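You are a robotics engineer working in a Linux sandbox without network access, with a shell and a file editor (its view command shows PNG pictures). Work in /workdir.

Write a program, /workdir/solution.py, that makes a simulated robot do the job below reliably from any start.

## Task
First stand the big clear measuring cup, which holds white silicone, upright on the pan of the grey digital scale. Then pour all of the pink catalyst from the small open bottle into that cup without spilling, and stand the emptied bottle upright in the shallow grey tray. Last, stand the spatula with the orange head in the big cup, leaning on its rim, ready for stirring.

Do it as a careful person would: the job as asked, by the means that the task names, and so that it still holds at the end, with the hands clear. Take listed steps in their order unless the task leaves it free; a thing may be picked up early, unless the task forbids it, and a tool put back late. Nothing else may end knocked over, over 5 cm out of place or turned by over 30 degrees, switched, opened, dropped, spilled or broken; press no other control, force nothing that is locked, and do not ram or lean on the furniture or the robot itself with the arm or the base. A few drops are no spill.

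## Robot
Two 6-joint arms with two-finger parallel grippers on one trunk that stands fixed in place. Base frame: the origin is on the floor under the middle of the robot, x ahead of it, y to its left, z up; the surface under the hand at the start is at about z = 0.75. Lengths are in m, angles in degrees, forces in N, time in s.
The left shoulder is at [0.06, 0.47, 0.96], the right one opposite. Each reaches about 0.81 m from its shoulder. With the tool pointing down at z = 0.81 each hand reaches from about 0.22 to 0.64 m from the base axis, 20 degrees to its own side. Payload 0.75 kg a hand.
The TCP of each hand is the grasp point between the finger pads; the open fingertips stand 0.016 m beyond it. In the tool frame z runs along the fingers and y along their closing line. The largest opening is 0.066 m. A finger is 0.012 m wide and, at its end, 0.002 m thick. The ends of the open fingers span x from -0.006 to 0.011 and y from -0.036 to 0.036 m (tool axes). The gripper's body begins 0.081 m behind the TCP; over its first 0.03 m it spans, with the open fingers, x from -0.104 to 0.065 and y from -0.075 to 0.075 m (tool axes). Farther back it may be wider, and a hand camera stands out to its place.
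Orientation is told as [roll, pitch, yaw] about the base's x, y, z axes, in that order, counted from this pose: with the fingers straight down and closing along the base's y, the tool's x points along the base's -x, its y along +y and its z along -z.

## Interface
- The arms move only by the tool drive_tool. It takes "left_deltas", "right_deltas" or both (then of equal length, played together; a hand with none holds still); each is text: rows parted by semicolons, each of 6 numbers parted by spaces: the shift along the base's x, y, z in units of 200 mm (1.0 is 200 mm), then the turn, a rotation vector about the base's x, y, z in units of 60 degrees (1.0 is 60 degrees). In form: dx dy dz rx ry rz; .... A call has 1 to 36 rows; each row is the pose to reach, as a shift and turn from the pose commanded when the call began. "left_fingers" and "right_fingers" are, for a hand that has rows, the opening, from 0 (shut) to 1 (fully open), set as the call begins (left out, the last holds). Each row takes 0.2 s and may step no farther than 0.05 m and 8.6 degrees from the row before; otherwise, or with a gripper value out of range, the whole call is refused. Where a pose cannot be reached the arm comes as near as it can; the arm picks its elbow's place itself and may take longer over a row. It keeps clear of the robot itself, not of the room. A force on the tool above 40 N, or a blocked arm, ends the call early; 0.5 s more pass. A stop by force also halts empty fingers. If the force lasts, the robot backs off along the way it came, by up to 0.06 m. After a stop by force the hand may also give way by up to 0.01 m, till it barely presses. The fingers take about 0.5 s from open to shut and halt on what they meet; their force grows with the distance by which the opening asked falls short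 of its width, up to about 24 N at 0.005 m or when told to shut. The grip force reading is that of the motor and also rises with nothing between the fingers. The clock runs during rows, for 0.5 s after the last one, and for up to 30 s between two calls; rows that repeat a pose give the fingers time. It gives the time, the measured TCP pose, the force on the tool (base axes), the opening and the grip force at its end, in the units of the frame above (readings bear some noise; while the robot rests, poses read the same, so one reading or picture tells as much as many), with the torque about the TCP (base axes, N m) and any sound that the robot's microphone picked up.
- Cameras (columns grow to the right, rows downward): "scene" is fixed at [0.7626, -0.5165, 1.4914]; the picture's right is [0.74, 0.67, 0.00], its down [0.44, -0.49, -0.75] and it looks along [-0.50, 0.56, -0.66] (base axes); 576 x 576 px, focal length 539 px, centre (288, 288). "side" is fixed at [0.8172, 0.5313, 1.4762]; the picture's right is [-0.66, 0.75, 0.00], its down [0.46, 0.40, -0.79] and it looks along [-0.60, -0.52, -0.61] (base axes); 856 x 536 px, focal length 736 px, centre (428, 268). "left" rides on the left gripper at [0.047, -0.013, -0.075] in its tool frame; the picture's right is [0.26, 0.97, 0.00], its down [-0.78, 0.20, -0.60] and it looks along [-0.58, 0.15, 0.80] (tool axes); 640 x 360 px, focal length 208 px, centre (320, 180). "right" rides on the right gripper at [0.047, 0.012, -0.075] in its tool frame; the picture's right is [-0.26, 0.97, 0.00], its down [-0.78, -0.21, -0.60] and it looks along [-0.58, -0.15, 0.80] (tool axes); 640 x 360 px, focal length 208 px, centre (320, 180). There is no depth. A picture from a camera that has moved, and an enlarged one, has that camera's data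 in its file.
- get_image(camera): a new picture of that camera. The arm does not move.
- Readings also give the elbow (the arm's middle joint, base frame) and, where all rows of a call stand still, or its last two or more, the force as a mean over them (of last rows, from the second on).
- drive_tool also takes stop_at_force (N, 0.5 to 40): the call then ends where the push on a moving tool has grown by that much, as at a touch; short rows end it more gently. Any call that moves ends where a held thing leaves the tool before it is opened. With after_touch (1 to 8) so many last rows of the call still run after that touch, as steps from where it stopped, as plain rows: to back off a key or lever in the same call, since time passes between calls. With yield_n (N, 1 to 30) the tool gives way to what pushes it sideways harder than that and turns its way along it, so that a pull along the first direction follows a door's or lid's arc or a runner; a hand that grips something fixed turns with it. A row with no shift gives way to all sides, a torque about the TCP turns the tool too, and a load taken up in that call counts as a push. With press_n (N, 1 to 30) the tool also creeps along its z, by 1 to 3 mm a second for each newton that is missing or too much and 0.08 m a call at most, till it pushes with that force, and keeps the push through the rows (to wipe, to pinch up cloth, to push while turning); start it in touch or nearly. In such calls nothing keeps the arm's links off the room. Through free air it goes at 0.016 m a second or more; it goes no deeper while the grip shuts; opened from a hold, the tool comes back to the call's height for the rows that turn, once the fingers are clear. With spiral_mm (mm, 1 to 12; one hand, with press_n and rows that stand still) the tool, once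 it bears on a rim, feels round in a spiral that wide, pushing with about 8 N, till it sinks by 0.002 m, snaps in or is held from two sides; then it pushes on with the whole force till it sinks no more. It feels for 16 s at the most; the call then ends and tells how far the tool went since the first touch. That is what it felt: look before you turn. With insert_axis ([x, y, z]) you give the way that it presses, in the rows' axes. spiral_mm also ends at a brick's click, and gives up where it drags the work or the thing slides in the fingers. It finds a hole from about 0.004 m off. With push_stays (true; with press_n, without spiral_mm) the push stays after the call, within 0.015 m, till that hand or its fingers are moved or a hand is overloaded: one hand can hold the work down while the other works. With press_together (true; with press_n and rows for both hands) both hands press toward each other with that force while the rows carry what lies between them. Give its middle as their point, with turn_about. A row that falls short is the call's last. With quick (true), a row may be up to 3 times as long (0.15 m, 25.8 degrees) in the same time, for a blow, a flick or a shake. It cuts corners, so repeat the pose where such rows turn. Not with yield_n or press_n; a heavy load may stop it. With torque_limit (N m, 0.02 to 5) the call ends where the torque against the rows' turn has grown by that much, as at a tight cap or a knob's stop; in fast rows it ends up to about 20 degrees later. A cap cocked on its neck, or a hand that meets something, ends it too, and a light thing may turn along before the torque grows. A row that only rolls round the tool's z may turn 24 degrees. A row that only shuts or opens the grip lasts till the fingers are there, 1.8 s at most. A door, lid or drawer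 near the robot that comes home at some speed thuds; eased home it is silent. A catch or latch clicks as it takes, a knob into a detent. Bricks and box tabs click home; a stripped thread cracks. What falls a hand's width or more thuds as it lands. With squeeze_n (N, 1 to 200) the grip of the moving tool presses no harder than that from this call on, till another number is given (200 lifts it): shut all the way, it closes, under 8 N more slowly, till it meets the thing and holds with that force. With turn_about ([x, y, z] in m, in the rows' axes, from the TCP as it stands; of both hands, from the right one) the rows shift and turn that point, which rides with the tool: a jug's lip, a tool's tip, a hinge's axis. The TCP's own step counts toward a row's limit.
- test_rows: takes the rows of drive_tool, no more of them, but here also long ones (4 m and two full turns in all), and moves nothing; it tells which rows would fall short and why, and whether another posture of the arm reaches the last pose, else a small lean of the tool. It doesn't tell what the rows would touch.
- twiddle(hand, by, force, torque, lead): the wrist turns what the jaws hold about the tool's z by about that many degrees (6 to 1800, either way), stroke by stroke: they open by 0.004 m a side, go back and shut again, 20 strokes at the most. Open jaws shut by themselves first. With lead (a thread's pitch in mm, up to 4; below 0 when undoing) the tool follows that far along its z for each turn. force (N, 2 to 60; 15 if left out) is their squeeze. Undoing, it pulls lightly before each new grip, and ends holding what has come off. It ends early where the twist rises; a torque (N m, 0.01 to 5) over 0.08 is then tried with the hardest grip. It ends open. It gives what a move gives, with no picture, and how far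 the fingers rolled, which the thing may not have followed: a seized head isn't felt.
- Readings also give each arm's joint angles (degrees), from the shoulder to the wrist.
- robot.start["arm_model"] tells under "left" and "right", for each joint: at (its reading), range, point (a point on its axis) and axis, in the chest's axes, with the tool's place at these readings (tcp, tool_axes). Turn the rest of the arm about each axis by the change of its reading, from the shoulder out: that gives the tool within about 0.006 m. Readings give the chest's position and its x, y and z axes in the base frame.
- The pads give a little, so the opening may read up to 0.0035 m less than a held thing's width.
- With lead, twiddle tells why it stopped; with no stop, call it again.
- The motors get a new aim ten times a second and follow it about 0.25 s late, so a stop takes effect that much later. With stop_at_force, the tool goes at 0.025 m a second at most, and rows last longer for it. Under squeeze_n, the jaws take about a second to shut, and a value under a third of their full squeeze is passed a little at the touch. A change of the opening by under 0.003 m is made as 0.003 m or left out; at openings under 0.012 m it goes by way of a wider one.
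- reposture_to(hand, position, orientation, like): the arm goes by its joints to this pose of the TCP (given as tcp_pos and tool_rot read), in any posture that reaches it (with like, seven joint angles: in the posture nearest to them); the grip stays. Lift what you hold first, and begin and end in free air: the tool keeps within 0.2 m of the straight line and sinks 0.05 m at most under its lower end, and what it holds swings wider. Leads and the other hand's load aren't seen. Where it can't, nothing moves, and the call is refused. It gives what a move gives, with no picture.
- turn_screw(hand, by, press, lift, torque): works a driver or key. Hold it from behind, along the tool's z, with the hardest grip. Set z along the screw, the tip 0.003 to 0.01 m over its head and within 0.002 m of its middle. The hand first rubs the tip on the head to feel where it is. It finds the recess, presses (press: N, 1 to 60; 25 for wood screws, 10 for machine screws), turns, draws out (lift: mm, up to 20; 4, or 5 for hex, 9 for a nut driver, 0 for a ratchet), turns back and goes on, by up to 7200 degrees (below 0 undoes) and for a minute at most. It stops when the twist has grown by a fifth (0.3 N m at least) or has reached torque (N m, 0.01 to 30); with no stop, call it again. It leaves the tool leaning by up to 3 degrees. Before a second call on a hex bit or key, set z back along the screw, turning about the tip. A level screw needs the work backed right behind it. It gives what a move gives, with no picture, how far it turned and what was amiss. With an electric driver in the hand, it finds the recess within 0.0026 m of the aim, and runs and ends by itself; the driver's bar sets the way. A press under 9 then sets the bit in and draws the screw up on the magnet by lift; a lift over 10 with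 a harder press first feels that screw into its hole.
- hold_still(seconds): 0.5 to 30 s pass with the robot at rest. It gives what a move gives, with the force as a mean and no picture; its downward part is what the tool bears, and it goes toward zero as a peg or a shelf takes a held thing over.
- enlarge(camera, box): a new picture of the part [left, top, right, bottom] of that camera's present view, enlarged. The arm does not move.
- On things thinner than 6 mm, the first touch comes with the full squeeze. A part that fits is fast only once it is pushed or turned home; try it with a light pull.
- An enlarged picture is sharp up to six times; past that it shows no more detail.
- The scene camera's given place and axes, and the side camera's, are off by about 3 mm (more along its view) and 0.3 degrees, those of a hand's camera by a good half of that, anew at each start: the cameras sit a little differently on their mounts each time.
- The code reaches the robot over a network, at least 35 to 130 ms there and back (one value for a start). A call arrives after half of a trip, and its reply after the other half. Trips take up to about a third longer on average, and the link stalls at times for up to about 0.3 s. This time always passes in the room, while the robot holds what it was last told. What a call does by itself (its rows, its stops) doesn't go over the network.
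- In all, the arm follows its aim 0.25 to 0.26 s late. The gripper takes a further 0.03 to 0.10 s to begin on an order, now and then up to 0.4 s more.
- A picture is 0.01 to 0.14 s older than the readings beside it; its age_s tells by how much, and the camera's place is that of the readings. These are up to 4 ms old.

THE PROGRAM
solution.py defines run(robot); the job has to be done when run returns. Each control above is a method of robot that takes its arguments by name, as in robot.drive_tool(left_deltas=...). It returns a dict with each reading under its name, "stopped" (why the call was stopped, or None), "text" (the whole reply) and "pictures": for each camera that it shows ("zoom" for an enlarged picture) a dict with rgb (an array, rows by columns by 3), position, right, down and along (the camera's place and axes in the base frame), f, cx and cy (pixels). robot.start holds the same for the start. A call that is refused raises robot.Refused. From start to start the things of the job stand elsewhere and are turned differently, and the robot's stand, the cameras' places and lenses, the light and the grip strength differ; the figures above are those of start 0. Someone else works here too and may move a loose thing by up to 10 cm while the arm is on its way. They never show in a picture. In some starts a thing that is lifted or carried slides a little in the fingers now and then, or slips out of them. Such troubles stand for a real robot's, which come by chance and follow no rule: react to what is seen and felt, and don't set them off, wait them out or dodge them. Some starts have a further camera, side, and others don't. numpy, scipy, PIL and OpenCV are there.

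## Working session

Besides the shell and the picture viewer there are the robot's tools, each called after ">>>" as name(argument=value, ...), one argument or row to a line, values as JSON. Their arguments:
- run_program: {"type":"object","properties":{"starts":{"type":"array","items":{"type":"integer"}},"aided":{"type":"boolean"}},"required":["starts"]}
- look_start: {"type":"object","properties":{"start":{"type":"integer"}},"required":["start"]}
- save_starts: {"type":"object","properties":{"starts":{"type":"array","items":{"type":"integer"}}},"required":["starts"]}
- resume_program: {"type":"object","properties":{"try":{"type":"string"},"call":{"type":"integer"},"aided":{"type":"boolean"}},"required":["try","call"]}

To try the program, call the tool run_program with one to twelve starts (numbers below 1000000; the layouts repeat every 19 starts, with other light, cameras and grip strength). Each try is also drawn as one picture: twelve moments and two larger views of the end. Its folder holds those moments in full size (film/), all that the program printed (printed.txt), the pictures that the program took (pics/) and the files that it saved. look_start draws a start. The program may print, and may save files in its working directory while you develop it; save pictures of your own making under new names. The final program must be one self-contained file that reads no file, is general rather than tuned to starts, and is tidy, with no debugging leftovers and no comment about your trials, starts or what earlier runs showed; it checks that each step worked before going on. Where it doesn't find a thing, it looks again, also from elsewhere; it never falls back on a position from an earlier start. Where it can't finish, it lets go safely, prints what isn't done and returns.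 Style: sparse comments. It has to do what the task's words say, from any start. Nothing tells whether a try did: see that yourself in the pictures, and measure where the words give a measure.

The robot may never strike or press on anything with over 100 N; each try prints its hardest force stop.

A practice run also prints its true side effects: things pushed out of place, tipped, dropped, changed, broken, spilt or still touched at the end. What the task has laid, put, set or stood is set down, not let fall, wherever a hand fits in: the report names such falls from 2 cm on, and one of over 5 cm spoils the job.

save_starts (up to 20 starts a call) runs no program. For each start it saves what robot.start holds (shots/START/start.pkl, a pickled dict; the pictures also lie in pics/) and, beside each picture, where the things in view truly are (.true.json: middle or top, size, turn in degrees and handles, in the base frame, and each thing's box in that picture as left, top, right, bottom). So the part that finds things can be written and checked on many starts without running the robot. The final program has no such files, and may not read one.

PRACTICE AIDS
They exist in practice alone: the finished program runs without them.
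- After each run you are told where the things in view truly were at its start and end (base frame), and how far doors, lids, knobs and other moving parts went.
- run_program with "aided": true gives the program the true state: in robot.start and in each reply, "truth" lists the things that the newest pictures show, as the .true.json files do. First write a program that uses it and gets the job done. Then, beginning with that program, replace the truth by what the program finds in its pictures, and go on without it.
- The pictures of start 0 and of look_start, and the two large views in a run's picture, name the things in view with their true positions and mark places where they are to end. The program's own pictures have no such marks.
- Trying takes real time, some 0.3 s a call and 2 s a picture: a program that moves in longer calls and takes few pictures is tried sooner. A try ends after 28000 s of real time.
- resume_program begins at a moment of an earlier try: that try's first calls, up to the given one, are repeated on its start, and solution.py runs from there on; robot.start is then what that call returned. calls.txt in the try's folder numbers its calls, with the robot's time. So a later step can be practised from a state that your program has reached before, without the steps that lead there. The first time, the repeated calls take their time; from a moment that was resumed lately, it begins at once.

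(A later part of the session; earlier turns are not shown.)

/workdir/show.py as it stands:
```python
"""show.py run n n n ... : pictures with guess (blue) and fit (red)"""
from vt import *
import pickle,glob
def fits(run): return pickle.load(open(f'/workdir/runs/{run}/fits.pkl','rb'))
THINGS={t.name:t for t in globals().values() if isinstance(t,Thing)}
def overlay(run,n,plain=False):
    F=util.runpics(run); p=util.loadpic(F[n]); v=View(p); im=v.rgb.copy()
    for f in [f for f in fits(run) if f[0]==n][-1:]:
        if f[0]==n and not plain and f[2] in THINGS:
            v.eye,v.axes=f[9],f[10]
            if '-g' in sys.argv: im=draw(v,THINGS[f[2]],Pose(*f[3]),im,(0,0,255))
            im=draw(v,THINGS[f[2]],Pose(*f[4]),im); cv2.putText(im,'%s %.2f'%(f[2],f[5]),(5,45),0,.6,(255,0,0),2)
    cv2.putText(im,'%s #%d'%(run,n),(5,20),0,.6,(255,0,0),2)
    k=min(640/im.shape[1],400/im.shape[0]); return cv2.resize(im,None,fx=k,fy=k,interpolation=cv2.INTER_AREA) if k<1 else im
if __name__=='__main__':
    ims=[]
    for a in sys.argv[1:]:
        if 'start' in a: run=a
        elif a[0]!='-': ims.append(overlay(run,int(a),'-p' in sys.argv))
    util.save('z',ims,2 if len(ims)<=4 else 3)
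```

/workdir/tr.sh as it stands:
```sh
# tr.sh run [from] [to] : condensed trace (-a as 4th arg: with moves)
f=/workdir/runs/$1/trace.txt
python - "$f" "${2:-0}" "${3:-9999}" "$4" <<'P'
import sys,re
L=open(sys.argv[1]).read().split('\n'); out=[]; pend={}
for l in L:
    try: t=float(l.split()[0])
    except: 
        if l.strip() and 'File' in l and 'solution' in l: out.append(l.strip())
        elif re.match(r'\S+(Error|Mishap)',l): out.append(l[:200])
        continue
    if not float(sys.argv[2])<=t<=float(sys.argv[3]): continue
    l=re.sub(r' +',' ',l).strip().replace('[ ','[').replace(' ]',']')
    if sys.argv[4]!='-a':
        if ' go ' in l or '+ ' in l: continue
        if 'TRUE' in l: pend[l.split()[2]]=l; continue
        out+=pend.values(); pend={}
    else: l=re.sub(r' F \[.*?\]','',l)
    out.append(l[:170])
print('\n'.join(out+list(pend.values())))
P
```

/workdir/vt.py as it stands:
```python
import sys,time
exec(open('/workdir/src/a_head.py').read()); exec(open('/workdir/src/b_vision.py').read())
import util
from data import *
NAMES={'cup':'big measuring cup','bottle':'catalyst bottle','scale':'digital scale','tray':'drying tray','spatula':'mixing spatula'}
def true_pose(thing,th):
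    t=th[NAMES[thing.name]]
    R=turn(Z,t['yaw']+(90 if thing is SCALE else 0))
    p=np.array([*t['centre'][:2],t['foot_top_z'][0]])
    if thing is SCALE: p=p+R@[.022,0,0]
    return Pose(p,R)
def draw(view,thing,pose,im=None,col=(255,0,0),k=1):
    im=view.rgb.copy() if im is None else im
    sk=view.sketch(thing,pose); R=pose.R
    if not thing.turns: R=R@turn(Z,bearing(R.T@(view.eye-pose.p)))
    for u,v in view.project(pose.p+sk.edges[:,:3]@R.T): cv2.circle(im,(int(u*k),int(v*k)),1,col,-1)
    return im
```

```bash
cd /workdir; python slips.py 016; sh tr.sh 016_start7 98 175 | cut -c1-130; sh tr.sh 016_start7 135 172 -a | grep -v "fit\|TRUE cup" | cut -c1-135
```

```text
016_start10 
016_start11 336 spatula LOST hand z=0.900; 446 spatula moved [11. 18. -8.] hand 54 mm off; 448 spatula moved [-14.  28.  -8.] hand 108 mm off
016_start12 
016_start6 
016_start7 169 bottle LOST hand z=1.011; 172 bottle moved [-42.  25.  -7.] hand 50 mm off; 173 bottle moved [ -18.  -11. -125.] hand 27 mm off
016_start8 
100.8 fit 40 right bottle 0.98 seen 1.00 [0.507 -0.126 0.753] up [-0.2 -0.4] yaw 0
100.8 sight bottle [0.506 -0.126 0.753]
102.0 fit 41 right bottle 0.96 seen 1.00 [0.506 -0.127 0.752] up [-0.2 -0.5] yaw 0
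102.0 sight bottle [0.505 -0.128 0.752]
104.5 fit 42 right empty bottle 0.68 seen 0.91 [0.497 -0.132 0.751] up [0.3 -0.4] yaw 0
104.5 sight empty bottle [0.498 -0.133 0.751]
106.7 TRUE bottle [0.496, -0.132, 0.804] yaw -126.0 tilt 0
106.7 fingers right 0 0.0374
106.7 fit 43 right empty bottle 0.67 seen 0.88 [0.054 0.001 0.017] up [-47.2 -0.5] yaw -126
106.7 held empty bottle [5.6 1.1 -8.2] turn [-0.2 1.5 0.5]
109.8 TRUE bottle [0.495, -0.13, 0.832] yaw -126.0 tilt 1
109.8 fit 44 right empty bottle 0.69 seen 0.83 [0.056 0.001 0.019] up [-45.1 -0.3] yaw -128
113.8 TRUE bottle [0.494, -0.152, 0.995] yaw -128.0 tilt 1
113.8 fit 45 right empty bottle 0.67 seen 0.91 [0.056 0.002 0.016] up [-47.2 -1.] yaw -126
113.8 still cup True
120.6 TRUE bottle [0.411, 0.118, 1.005] yaw -102.0 tilt 33
120.6 fit 47 right empty bottle 0.73 seen 0.88 [0.053 0.001 0.02] up [-45.5 -0.6] yaw -128
128.5 TRUE bottle [0.445, 0.091, 0.951] yaw -83.0 tilt 55
130.4 still cup True
130.4 fit 49 right empty bottle 0.55 seen 0.77 [0.055 0.003 0.016] up [-46.7 -1.9] yaw -126
134.0 TRUE cup [0.395, 0.095, 0.836] yaw -15.0 tilt 0
158.0 TRUE bottle [0.419, 0.12, 0.976] yaw -133.0 tilt 135
158.0 share 50 right 0.0
171.7 TRUE bottle [0.404, 0.108, 0.993] yaw -96.0 tilt 32
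171.7 DONE pour_catalyst_into_cup
171.7 MISHAP the empty bottle is not in the grip
173.2 TRUE bottle [0.386, 0.097, 0.868] yaw -83.0 tilt 40
173.2 fingers right 1 0.0659
136.8 TRUE bottle [0.458, 0.084, 0.961] yaw -83.0 tilt 78
136.8 go r [0.457 0.101 0.963 5. -80.] err [0.9 -1.4 0.] off [3. -5. 28. -3. 5.] w 0.0374 q [55 41 0 82 0 -29 -74] #110
139.3 TRUE bottle [0.46, 0.085, 0.969] yaw -85.0 tilt 90
139.3 go r [0.458 0.102 0.963 5. -95.] err [1. -0.8 3.9] off [2. -4. 28. -4. 6.] w 0.0374 q [55 41 0 82 0 -30 -90] #111
141.9 TRUE bottle [0.458, 0.089, 0.973] yaw -90.0 tilt 102
141.9 go r [0.457 0.104 0.963 5. -110.] err [1. -0.5 4.2] off [2. -3. 25. -3. 6.] w 0.0371 q [55 41 0 81 0 -29 -104] #112
144.4 TRUE bottle [0.45, 0.095, 0.973] yaw -97.0 tilt 112
144.4 go r [0.453 0.109 0.963 5. -125.] err [-1.7 0.1 1.] off [1. -3. 23. -3. 6.] w 0.0371 q [56 41 0 81 0 -29 -119] #113
146.9 TRUE bottle [0.444, 0.101, 0.975] yaw -107.0 tilt 122
146.9 go r [0.446 0.114 0.963 5. -140.] err [0.6 -1.5 0.8] off [2. -3. 22. -3. 6.] w 0.0371 q [56 42 0 81 0 -29 -134] #114
149.7 TRUE bottle [0.434, 0.111, 0.976] yaw -120.0 tilt 130
149.7 go r [0.438 0.121 0.963 5. -155.] err [1.3 0.2 -0.7] off [2. -2. 21. -3. 6.] w 0.0371 q [57 42 0 80 0 -29 -149] #115
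152.5 TRUE bottle [0.42, 0.12, 0.978] yaw -133.0 tilt 135
152.5 go r [0.428 0.128 0.963 5. -170.] err [-0.2 0.8 -0.3] off [1. -2. 22. -3. 6.] w 0.0371 q [58 42 0 80 0 -29 -165] #116
158.0 TRUE bottle [0.419, 0.12, 0.976] yaw -133.0 tilt 135
158.0 share 50 right 0.0
159.7 TRUE bottle [0.421, 0.121, 0.995] yaw -134.0 tilt 133
159.7 go r [0.428 0.128 1.009 5. -170.] err [0.9 1.4 -29.5] off [1. -2. 22. -3. 6.] w 0.0371 q [58 40 0 79 0 -23 -165] #119
161.1 TRUE bottle [0.422, 0.122, 1.022] yaw -133.0 tilt 135
161.1 go r [0.428 0.128 1.009 5. -170.] err [1.8 2.9 -2.1] off [-0. -4. 51. -5. 6.] w 0.0371 q [58 38 0 78 0 -22 -164] #120
163.6 TRUE bottle [0.448, 0.099, 1.026] yaw -103.0 tilt 117
163.6 go r [0.451 0.11 1.009 5. -130.] err [-1.1 3.6 7.3] off [-1. -6. 53. -6. 6.] w 0.0367 q [56 37 0 78 0 -23 -124] #121
166.2 TRUE bottle [0.46, 0.084, 1.012] yaw -84.0 tilt 86
166.2 go r [0.458 0.101 1.009 5. -90.] err [0.9 -0.4 2.4] off [-1. -8. 48. -5. 6.] w 0.0367 q [55 36 0 80 0 -23 -84] #122
168.7 TRUE bottle [0.446, 0.083, 1.0] yaw -81.0 tilt 56
168.7 go r [0.448 0.106 1.009 5. -50.] err [0.7 -1. 2.3] off [-1. -8. 46. -5. 6.] w 0.0353 q [56 36 0 81 1 -24 -44] #123
171.7 TRUE bottle [0.404, 0.108, 0.993] yaw -96.0 tilt 32
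171.7 go r [0.417 0.125 1.009 5. 0.] err [1.4 -1.6 1.3] off [-2. -7. 44. -5. 6.] w 0.0353 q [59 36 0 81 0 -24 6] #124
171.7 DONE pour_catalyst_into_cup
171.7 MISHAP the empty bottle is not in the grip
```

```bash
cd /workdir; grep -h "fingers right 0 0.0[34]" runs/016_start*/trace.txt | tr -s ' ' | tr '\n' ';'; echo; sh tr.sh 016_start6 196 256 -a | grep -v "+ \|learn" | cut -c1-140 | head -42; echo; grep " go r\|!!" runs/016_start8/trace.txt | awk '$1>218 && $1<227 || $1>249 && $1<256' | tr -s ' ' | cut -c1-150
```

```text
 107.5 fingers right 0 0.0408; 108.5 fingers right 0 0.0406; 111.8 fingers right 0 0.0407; 113.6 fingers right 0 0.0408; 106.7 fingers right 0 0.0374; 106.6 fingers right 0 0.0405;
196.0 TRUE bottle [0.307, -0.079, 0.808] yaw -65.0 tilt 0
196.0 go r [0.309 -0.072 0.806 36. 0.] err [1.7 -1.1 -1.2] off [-1. 10. 6. -2. 2.] w 0.0403 q [59 28 0 130 0 -32 2] #141
196.9 go r [0.309 -0.072 0.803 36. 0.] err [2.7 -0. 2.] off [-1. 10. 6. -2. 2.] w 0.0403 q [59 28 0 129 0 -33 2] #142
197.9 TRUE bottle [0.308, -0.077, 0.808] yaw -65.0 tilt 1
197.9 go r [0.309 -0.072 0.806 36. 0.] err [2.9 0.1 -1.1] off [-1. 10. 6. -2. 2.] w 0.0403 q [59 28 0 129 0 -33 2] #143
197.9 touch right 2.1
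199.9 fingers right 1 0.066
202.1 go r [0.29 -0.102 0.866 36. 0.] err [2.8 2.9 -9.7] off [-1. 10. 6. -2. 2.] w 0.066 q [59 14 0 137 0 -26 2] #145
203.8 go r [0.255 -0.157 0.876 36. 0.] err [2.7 2.2 -6.7] off [-1. 10. 6. -2. 2.] w 0.066 q [59 4 0 150 1 -28 1] #146
203.8 fit 60 right empty bottle 0.45 seen 1.00 [0.306 -0.076 0.753] up [-0.3 0.4] yaw 0
203.8 sight empty bottle None
205.4 go r [0.255 -0.157 0.91 36. 0.] err [-1.2 -1.2 -10.3] off [-1. 10. 6. -2. 2.] w 0.066 q [59 -4 0 149 1 -19 1] #148
207.6 go r [0.255 -0.157 1.06 36. 0.] err [-3.2 6.4 -12.] off [-1. 10. 6. -2. 2.] w 0.066 q [59 -25 0 132 -2 18 3] #149
209.8 go r [0.297 -0.428 1.08 90. 0.] err [-7.4 6.6 0.4] off [0. 0. 3. 0. 0.] w 0.066 q [10 -22 0 109 0 94 0] #150
209.8 still tray True
209.8 MISHAP the bottle does not stand in the tray
212.4 fingers right 1 0.066
212.4 find empty bottle None
212.4 find empty bottle None
219.6 go r [0.265 -0.327 1.08 90. 0.] err [-9.1 -1.3 1.] off [0. 0. 3. 0. 0.] w 0.066 q [34 -20 0 107 0 94 0] #164
219.6 fit 73 right empty bottle 0.37 seen 1.00 [0.458 -0.296 0.749] up [0.1 -0.9] yaw -1
219.6 sight empty bottle None
219.6 fit 73 right empty bottle 0.84 seen 0.61 [0.752 -0.006 0.784] up [-2.1 -2.8] yaw -1
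219.6 fit 73 right empty bottle 0.84 seen 0.58 [0.746 -0.013 0.753] up [-0.1 -0.4] yaw -0
219.6 sight empty bottle [0.746 -0.014 0.753]
222.2 go r [0.578 -0.126 1.06 36. 0.] err [-11. -4.3 -8.7] off [0. 0. 3. 0. 0.] w 0.066 q [34 21 0 78 0 29 0] #166
225.1 go r [0.661 -0.07 0.835 36. 0.] err [6. -1.4 0.2] off [11. 4. 12. -5. 0.] w 0.066 q [34 59 0 56 0 8 0] #167
225.1 fit 74 right empty bottle 0.25 seen 0.78 [0.752 -0.024 0.746] up [0.2 0.4] yaw -1
225.1 sight empty bottle None
225.1 MISHAP the empty bottle is not where it was
226.8 go r [0.661 -0.07 0.91 36. 0.] err [2.7 -0.9 -33.8] off [11. 4. 12. -5. 0.] w 0.066 q [34 55 0 54 1 16 -1] #169
228.0 go r [0.661 -0.07 0.91 36. 0.] err [4.8 0.3 5.7] off [8. 5. 45. -8. 0.] w 0.066 q [34 51 0 55 0 16 0] #170
230.3 go r [0.578 -0.126 1.06 36. 0.] err [7.4 6.4 16.3] off [8. 5. 45. -8. 0.] w 0.066 q [34 22 0 75 0 24 0] #171
232.5 go r [0.297 -0.428 1.08 90. 0.] err [-11.8 8.6 5.] off [0. 0. 3. 0. 0.] w 0.066 q [10 -21 0 108 0 94 0] #172
233.9 fingers right 1 0.066
233.9 find empty bottle None
233.9 find empty bottle None
242.1 go r [0.265 -0.327 1.08 90. 0.] err [-17.1 -5.1 6.3] off [0. 0. 3. 0. 0.] w 0.066 q [35 -20 0 107 0 94 0] #186
242.1 fit 87 right empty bottle 0.83 seen 0.60 [0.75 -0.01 0.751] up [0.2 -0.4] yaw -0
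242.1 fit 87 right empty bottle 0.83 seen 0.60 [0.751 -0.013 0.75] up [0.1 -0.2] yaw -0
242.1 sight empty bottle [0.752 -0.013 0.75]
244.7 go r [0.579 -0.127 1.06 36. 0.] err [-9.8 -4.4 -8.1] off [0. 0. 3. 0. 0.] w 0.066 q [34 21 0 77 0 29 0] #188

 218.1 go r [ 0.245 -0.314 0.808 90. 94.385] err [5.1 0.5 0.4] off [-9. 9. -1. -2. -1.] F [-7.4, -7.9, 2.9] w 0.04 q [ 40 4 0 142 0 33 93] #162
 219.2 go r [ 0.245 -0.314 0.789 90. 94.385] err [7.8 2.6 2.5] off [-9. 9. -1. -2. -1.] F [0.2, -0.7, 6.9] w 0.04 q [ 40 8 0 142 0 28 93] #163
 220.2 go r [ 0.245 -0.314 0.781 90. 94.385] err [ 8.5 3. -0. ] off [-9. 9. -3. -2. -1.] F [1.0, 1.3, 7.9] w 0.04 q [ 40 10 0 142 0 26 93] #164
 221.2 go r [ 0.245 -0.314 0.778 90. 94.385] err [8.6 3.2 0.5] off [-9. 9. -3. -2. -1.] F [1.7, 1.0, 8.4] w 0.04 q [ 40 11 0 142 0 25 93] #165
 222.1 go r [ 0.245 -0.314 0.775 90. 94.385] err [8.5 3.1 0.8] off [-9. 9. -3. -2. -1.] F [2.4, 2.1, 7.4] w 0.04 q [ 40 12 0 142 0 25 93] #166
 223.1 go r [ 0.245 -0.314 0.772 90. 94.385] err [ 8.4 3.2 -0.2] off [-9. 9. -3. -2. -1.] F [0.6, 2.1, 7.5] w 0.04 q [ 40 12 0 142 0 24 93] #167
 224.1 go r [ 0.245 -0.314 0.769 90. 94.385] err [8.3 3. 0.1] off [-9. 9. -3. -2. -1.] F [0.0, 0.4, 8.3] w 0.04 q [ 40 13 0 142 0 23 93] #168
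 225.0 go r [ 0.245 -0.314 0.766 90. 94.385] err [8.7 3.2 3. ] off [-9. 9. -3. -2. -1.] F [-1.2, -3.1, 27.1] w 0.0408 q [ 40 13 0 142 0 23 93] #169
 226.2 !! drive_tool stopped in row 2 (right hand): the force on the tool passed its limit at 44 N (the readings are from after the stop); the command
 250.0 go r [ 0.245 -0.314 0.777 90. 94.465] err [7.8 2.8 0.2] off [-10. 8. -3. -2. -1.] F [1.2, 3.2, 6.8] w 0.04 q [ 40 11 0 142 0 25 94] #190
 250.9 go r [ 0.245 -0.314 0.774 90. 94.465] err [8. 2.4 0.1] off [-10. 8. -3. -2. -1.] F [0.8, 1.6, 6.8] w 0.04 q [ 40 12 0 142 0 25 94] #191
 251.9 go r [ 0.245 -0.314 0.771 90. 94.465] err [ 7.8 2.4 -0.3] off [-10. 8. -3. -2. -1.] F [1.6, 1.0, 7.5] w 0.04 q [ 40 13 0 142 0 24 94] #192
 252.8 go r [ 0.245 -0.314 0.768 90. 94.465] err [7.8 2.5 0.7] off [-10. 8. -3. -2. -1.] F [0.6, 0.7, 7.6] w 0.04 q [ 40 13 0 142 0 23 94] #193
 253.8 go r [ 0.245 -0.314 0.765 90. 94.465] err [8. 2.5 3.3] off [-10. 8. -3. -2. -1.] F [-0.9, -1.9, 22.2] w 0.0405 q [ 40 13 0 142 0 23 94] #194
 255.1 !! drive_tool stopped in row 2 (right hand): the force on the tool passed its limit at 44 N (the readings are from after the stop); the command
```

```bash
cd /workdir; a=$(grep "right empty bottle" runs/016_start6/trace.txt | awk '$1>200{print $3}' | uniq | head -2 | tr '\n' ' '); b=$(grep "right empty bottle" runs/016_start10/trace.txt | awk '$1>195{print $3}' | uniq | head -1 | tr '\n' ' '); python show.py 016_start6 $a 016_start10 $b 016_start7 41 42 43
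```

```text
(no output)
```

View /workdir/my/z.png

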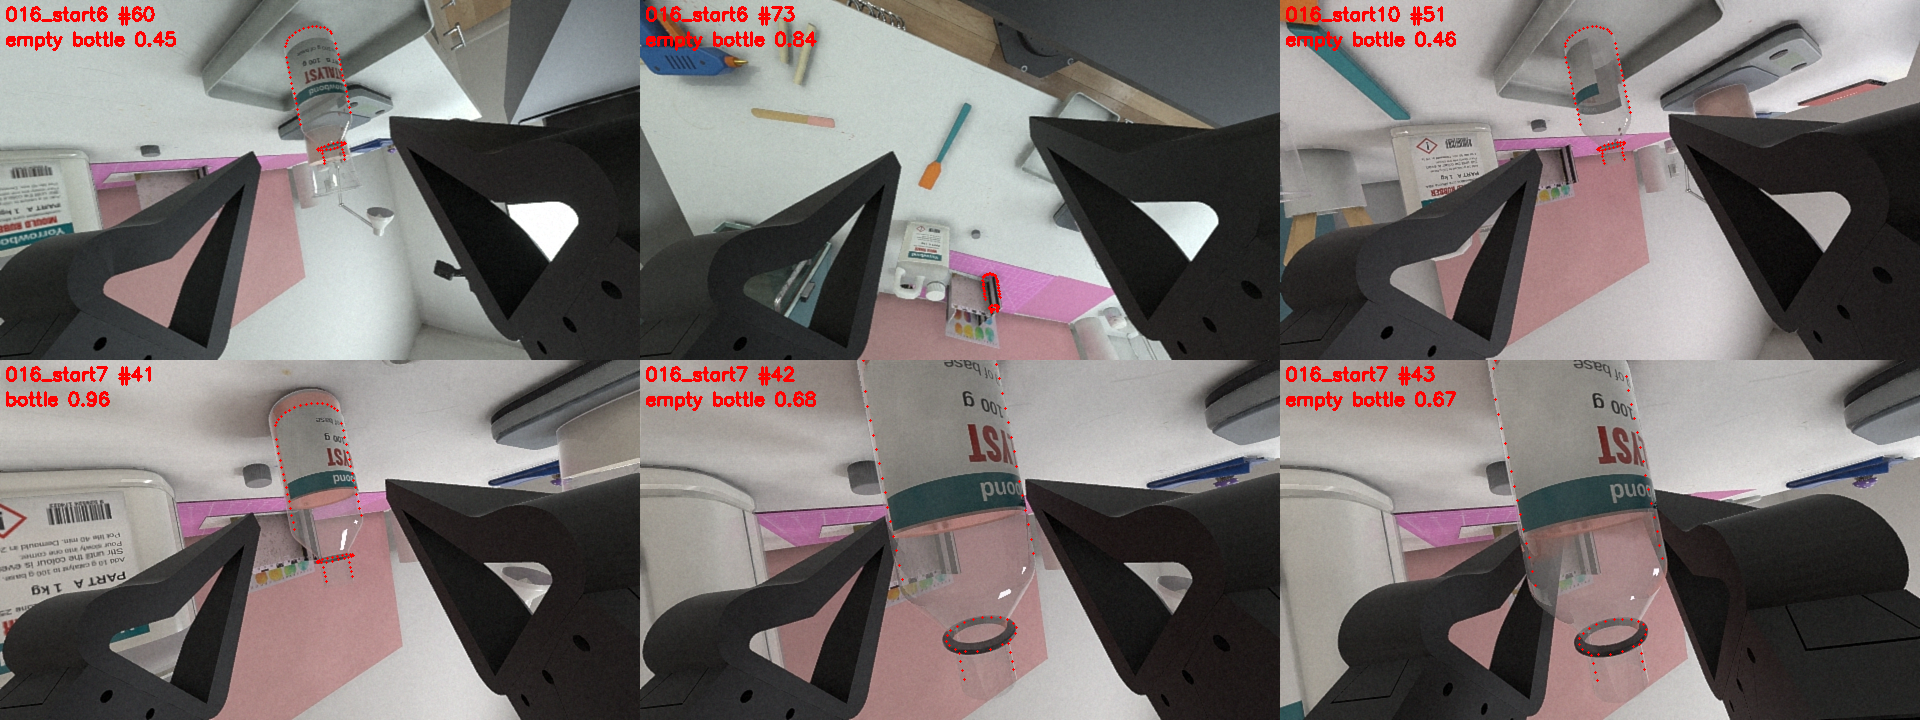

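```bash
cd /workdir; grep " go r\|!!\|MISHAP" runs/016_start6/trace.txt | awk '$1>244 && $1<258' | tr -s ' ' | cut -c1-170; grep " go r\|!!\|MISHAP" runs/016_start7/trace.txt | awk '$1>186 && $1<195' | tr -s ' ' | cut -c1-170; for s in 6 7 8 10 11 12; do echo -n "$s: "; grep "TRUE cup\|held cup" runs/016_start$s/trace.txt | awk '/held/{print; next} $1>38' | tr -s ' ' | sed 's/TRUE cup //; s/yaw.*tilt//' | awk '/held/||/0.836/' | tr '\n' ';' | cut -c1-330; echo; done; grep -h "+ empty bottle" runs/016_start{6,10}/trace.txt | tr -s ' ' | cut -c1-75 | head -8
```

```text
 244.7 go r [ 0.579 -0.127 1.06 36. 0. ] err [-9.8 -4.4 -8.1] off [0. 0. 3. 0. 0.] F [-16.2, -9.6, -3.6] w 0.066 q [34 21 0 77 0 29 0] #188
 247.5 go r [ 0.666 -0.07 0.835 36. 0. ] err [ 5.7 -2.8 -0.6] off [10. 4. 11. -5. 0.] F [-23.2, -14.9, 6.6] w 0.066 q [33 60 0 54 -1 9 1] #189
 249.1 !! drive_tool None {'right hand out of reach, approached as far as the arm can': 'row 3 (row 3: joint 2 at its end (1 is at the shoulder); short by 0.016 m and 0.0
 249.1 MISHAP the right hand fell short
 250.7 go r [ 0.701 -0.062 0.91 31.9 -0.131] err [ -2.7 -0.7 -37.4] off [0. 3. 1. 0. 0.] F [-4.5, -1.9, -8.6] w 0.066 q [33 66 0 31 0 27 0] #192
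 251.7 !! drive_tool stopped in row 3 (right hand): the force on the tool passed its limit at 40 N (the readings are from after the stop); the commanded pose is now the m
 251.7 MISHAP stopped in row 3 (right hand): the force on the tool passed its limit at 40 N (the readings are from after the stop); the commanded pose is now the measured
 252.7 go r [ 0.702 -0.062 0.91 32.4 -0.195] err [-0. 0.7 -4. ] off [2. 2. 1. 0. 0.] F [-29.5, -19.4, -0.8] w 0.066 q [32 64 0 30 0 29 0] #194
 253.9 !! drive_tool stopped in row 3 (right hand): the force on the tool passed its limit at 40 N (the readings are from after the stop); the commanded pose is now the m
 253.9 MISHAP stopped in row 3 (right hand): the force on the tool passed its limit at 40 N (the readings are from after the stop); the commanded pose is now the measured
 254.8 go r [ 0.693 -0.067 0.91 34.899 -0.267] err [ 0.2 0.7 -7.2] off [2. 2. 0. 0. 0.] F [-27.8, -17.3, -1.5] w 0.066 q [32 62 0 34 0 30 0] #196
 256.0 !! drive_tool stopped in row 3 (right hand): the force on the tool passed its limit at 40 N (the readings are from after the stop); the commanded pose is now the m
 256.0 MISHAP stopped in row 3 (right hand): the force on the tool passed its limit at 40 N (the readings are from after the stop); the commanded pose is now the measured
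 186.4 go r [ 0.265 -0.327 1.08 90. 0. ] err [ 5.2 -10.4 -0.8] off [0. 0. 3. 0. 0.] F [-7.0, -5.3, -6.2] w 0.0659 q [ 35 -20 0 107 0 94 0] #141
 189.2 go r [ 0.585 -0.137 1.06 36. 0. ] err [ -1.6 -5. -14.1] off [0. 0. 3. 0. 0.] F [-14.4, -9.2, -2.4] w 0.0659 q [32 21 0 78 0 29 0] #143
 191.9 go r [ 0.679 -0.078 0.835 36. 0. ] err [ 0.1 0.9 -3. ] off [ 2. 5. 17. -5. 7.] F [-20.8, -12.6, 4.6] w 0.0659 q [32 59 0 53 1 10 6] #144
 193.8 !! drive_tool stopped in row 4 (right hand): the force on the tool passed its limit at 40 N (the readings are from after the stop); the commanded pose is now the m
 193.8 MISHAP stopped in row 4 (right hand): the force on the tool passed its limit at 40 N (the readings are from after the stop); the commanded pose is now the measured
6:  54.0 [0.45, 0.101, 0.836]  1; 140.8 [0.452, 0.1, 0.836]  0;

7:  39.1 held cup [10.6 -1.5 4. ] turn [ 0.5 2.2 -0.2]; 134.0 [0.395, 0.095, 0.836]  0;

8:  49.6 [0.402, 0.053, 0.836]  1; 51.5 [0.404, 0.051, 0.836]  0; 415.8 [0.413, 0.051, 0.836]  0;

10:  49.4 [0.389, 0.1, 0.836]  1; 132.0 [0.391, 0.097, 0.836]  0;

11:  56.0 [0.404, 0.098, 0.836]  0; 137.0 [0.406, 0.099, 0.836]  0; 444.1 [0.41, 0.098, 0.836]  0; 448.2 [0.414, 0.101, 0.836]  0;

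12:  54.2 [0.496, 0.102, 0.836]  0; 139.7 [0.498, 0.102, 0.836]  0; 271.2 [0.496, 0.104, 0.836]  1; 280.0 [0.494, 0.107, 0.836]  0;

 212.4 fit 65 scene+ empty bottle 0.24 seen 0.98 [ 0.371 -0.116 0.75 ] up [
 212.4 fit 66 side+ empty bottle 0.26 seen 0.95 [ 0.376 -0.131 0.75 ] up [0
 212.4 fit 67 side+ empty bottle 0.28 seen 1.00 [ 0.308 -0.124 0.75 ] up [0
 212.4 fit 70 scene+ empty bottle 0.24 seen 0.98 [ 0.371 -0.116 0.75 ] up [
 212.4 fit 71 side+ empty bottle 0.26 seen 0.95 [ 0.377 -0.13 0.75 ] up [0.
 212.4 fit 72 side+ empty bottle 0.28 seen 1.00 [ 0.312 -0.124 0.75 ] up [0
 233.9 fit 77 scene+ empty bottle 0.23 seen 0.98 [ 0.371 -0.117 0.75 ] up [
 233.9 fit 78 side+ empty bottle 0.26 seen 0.95 [ 0.378 -0.13 0.75 ] up [0.
```

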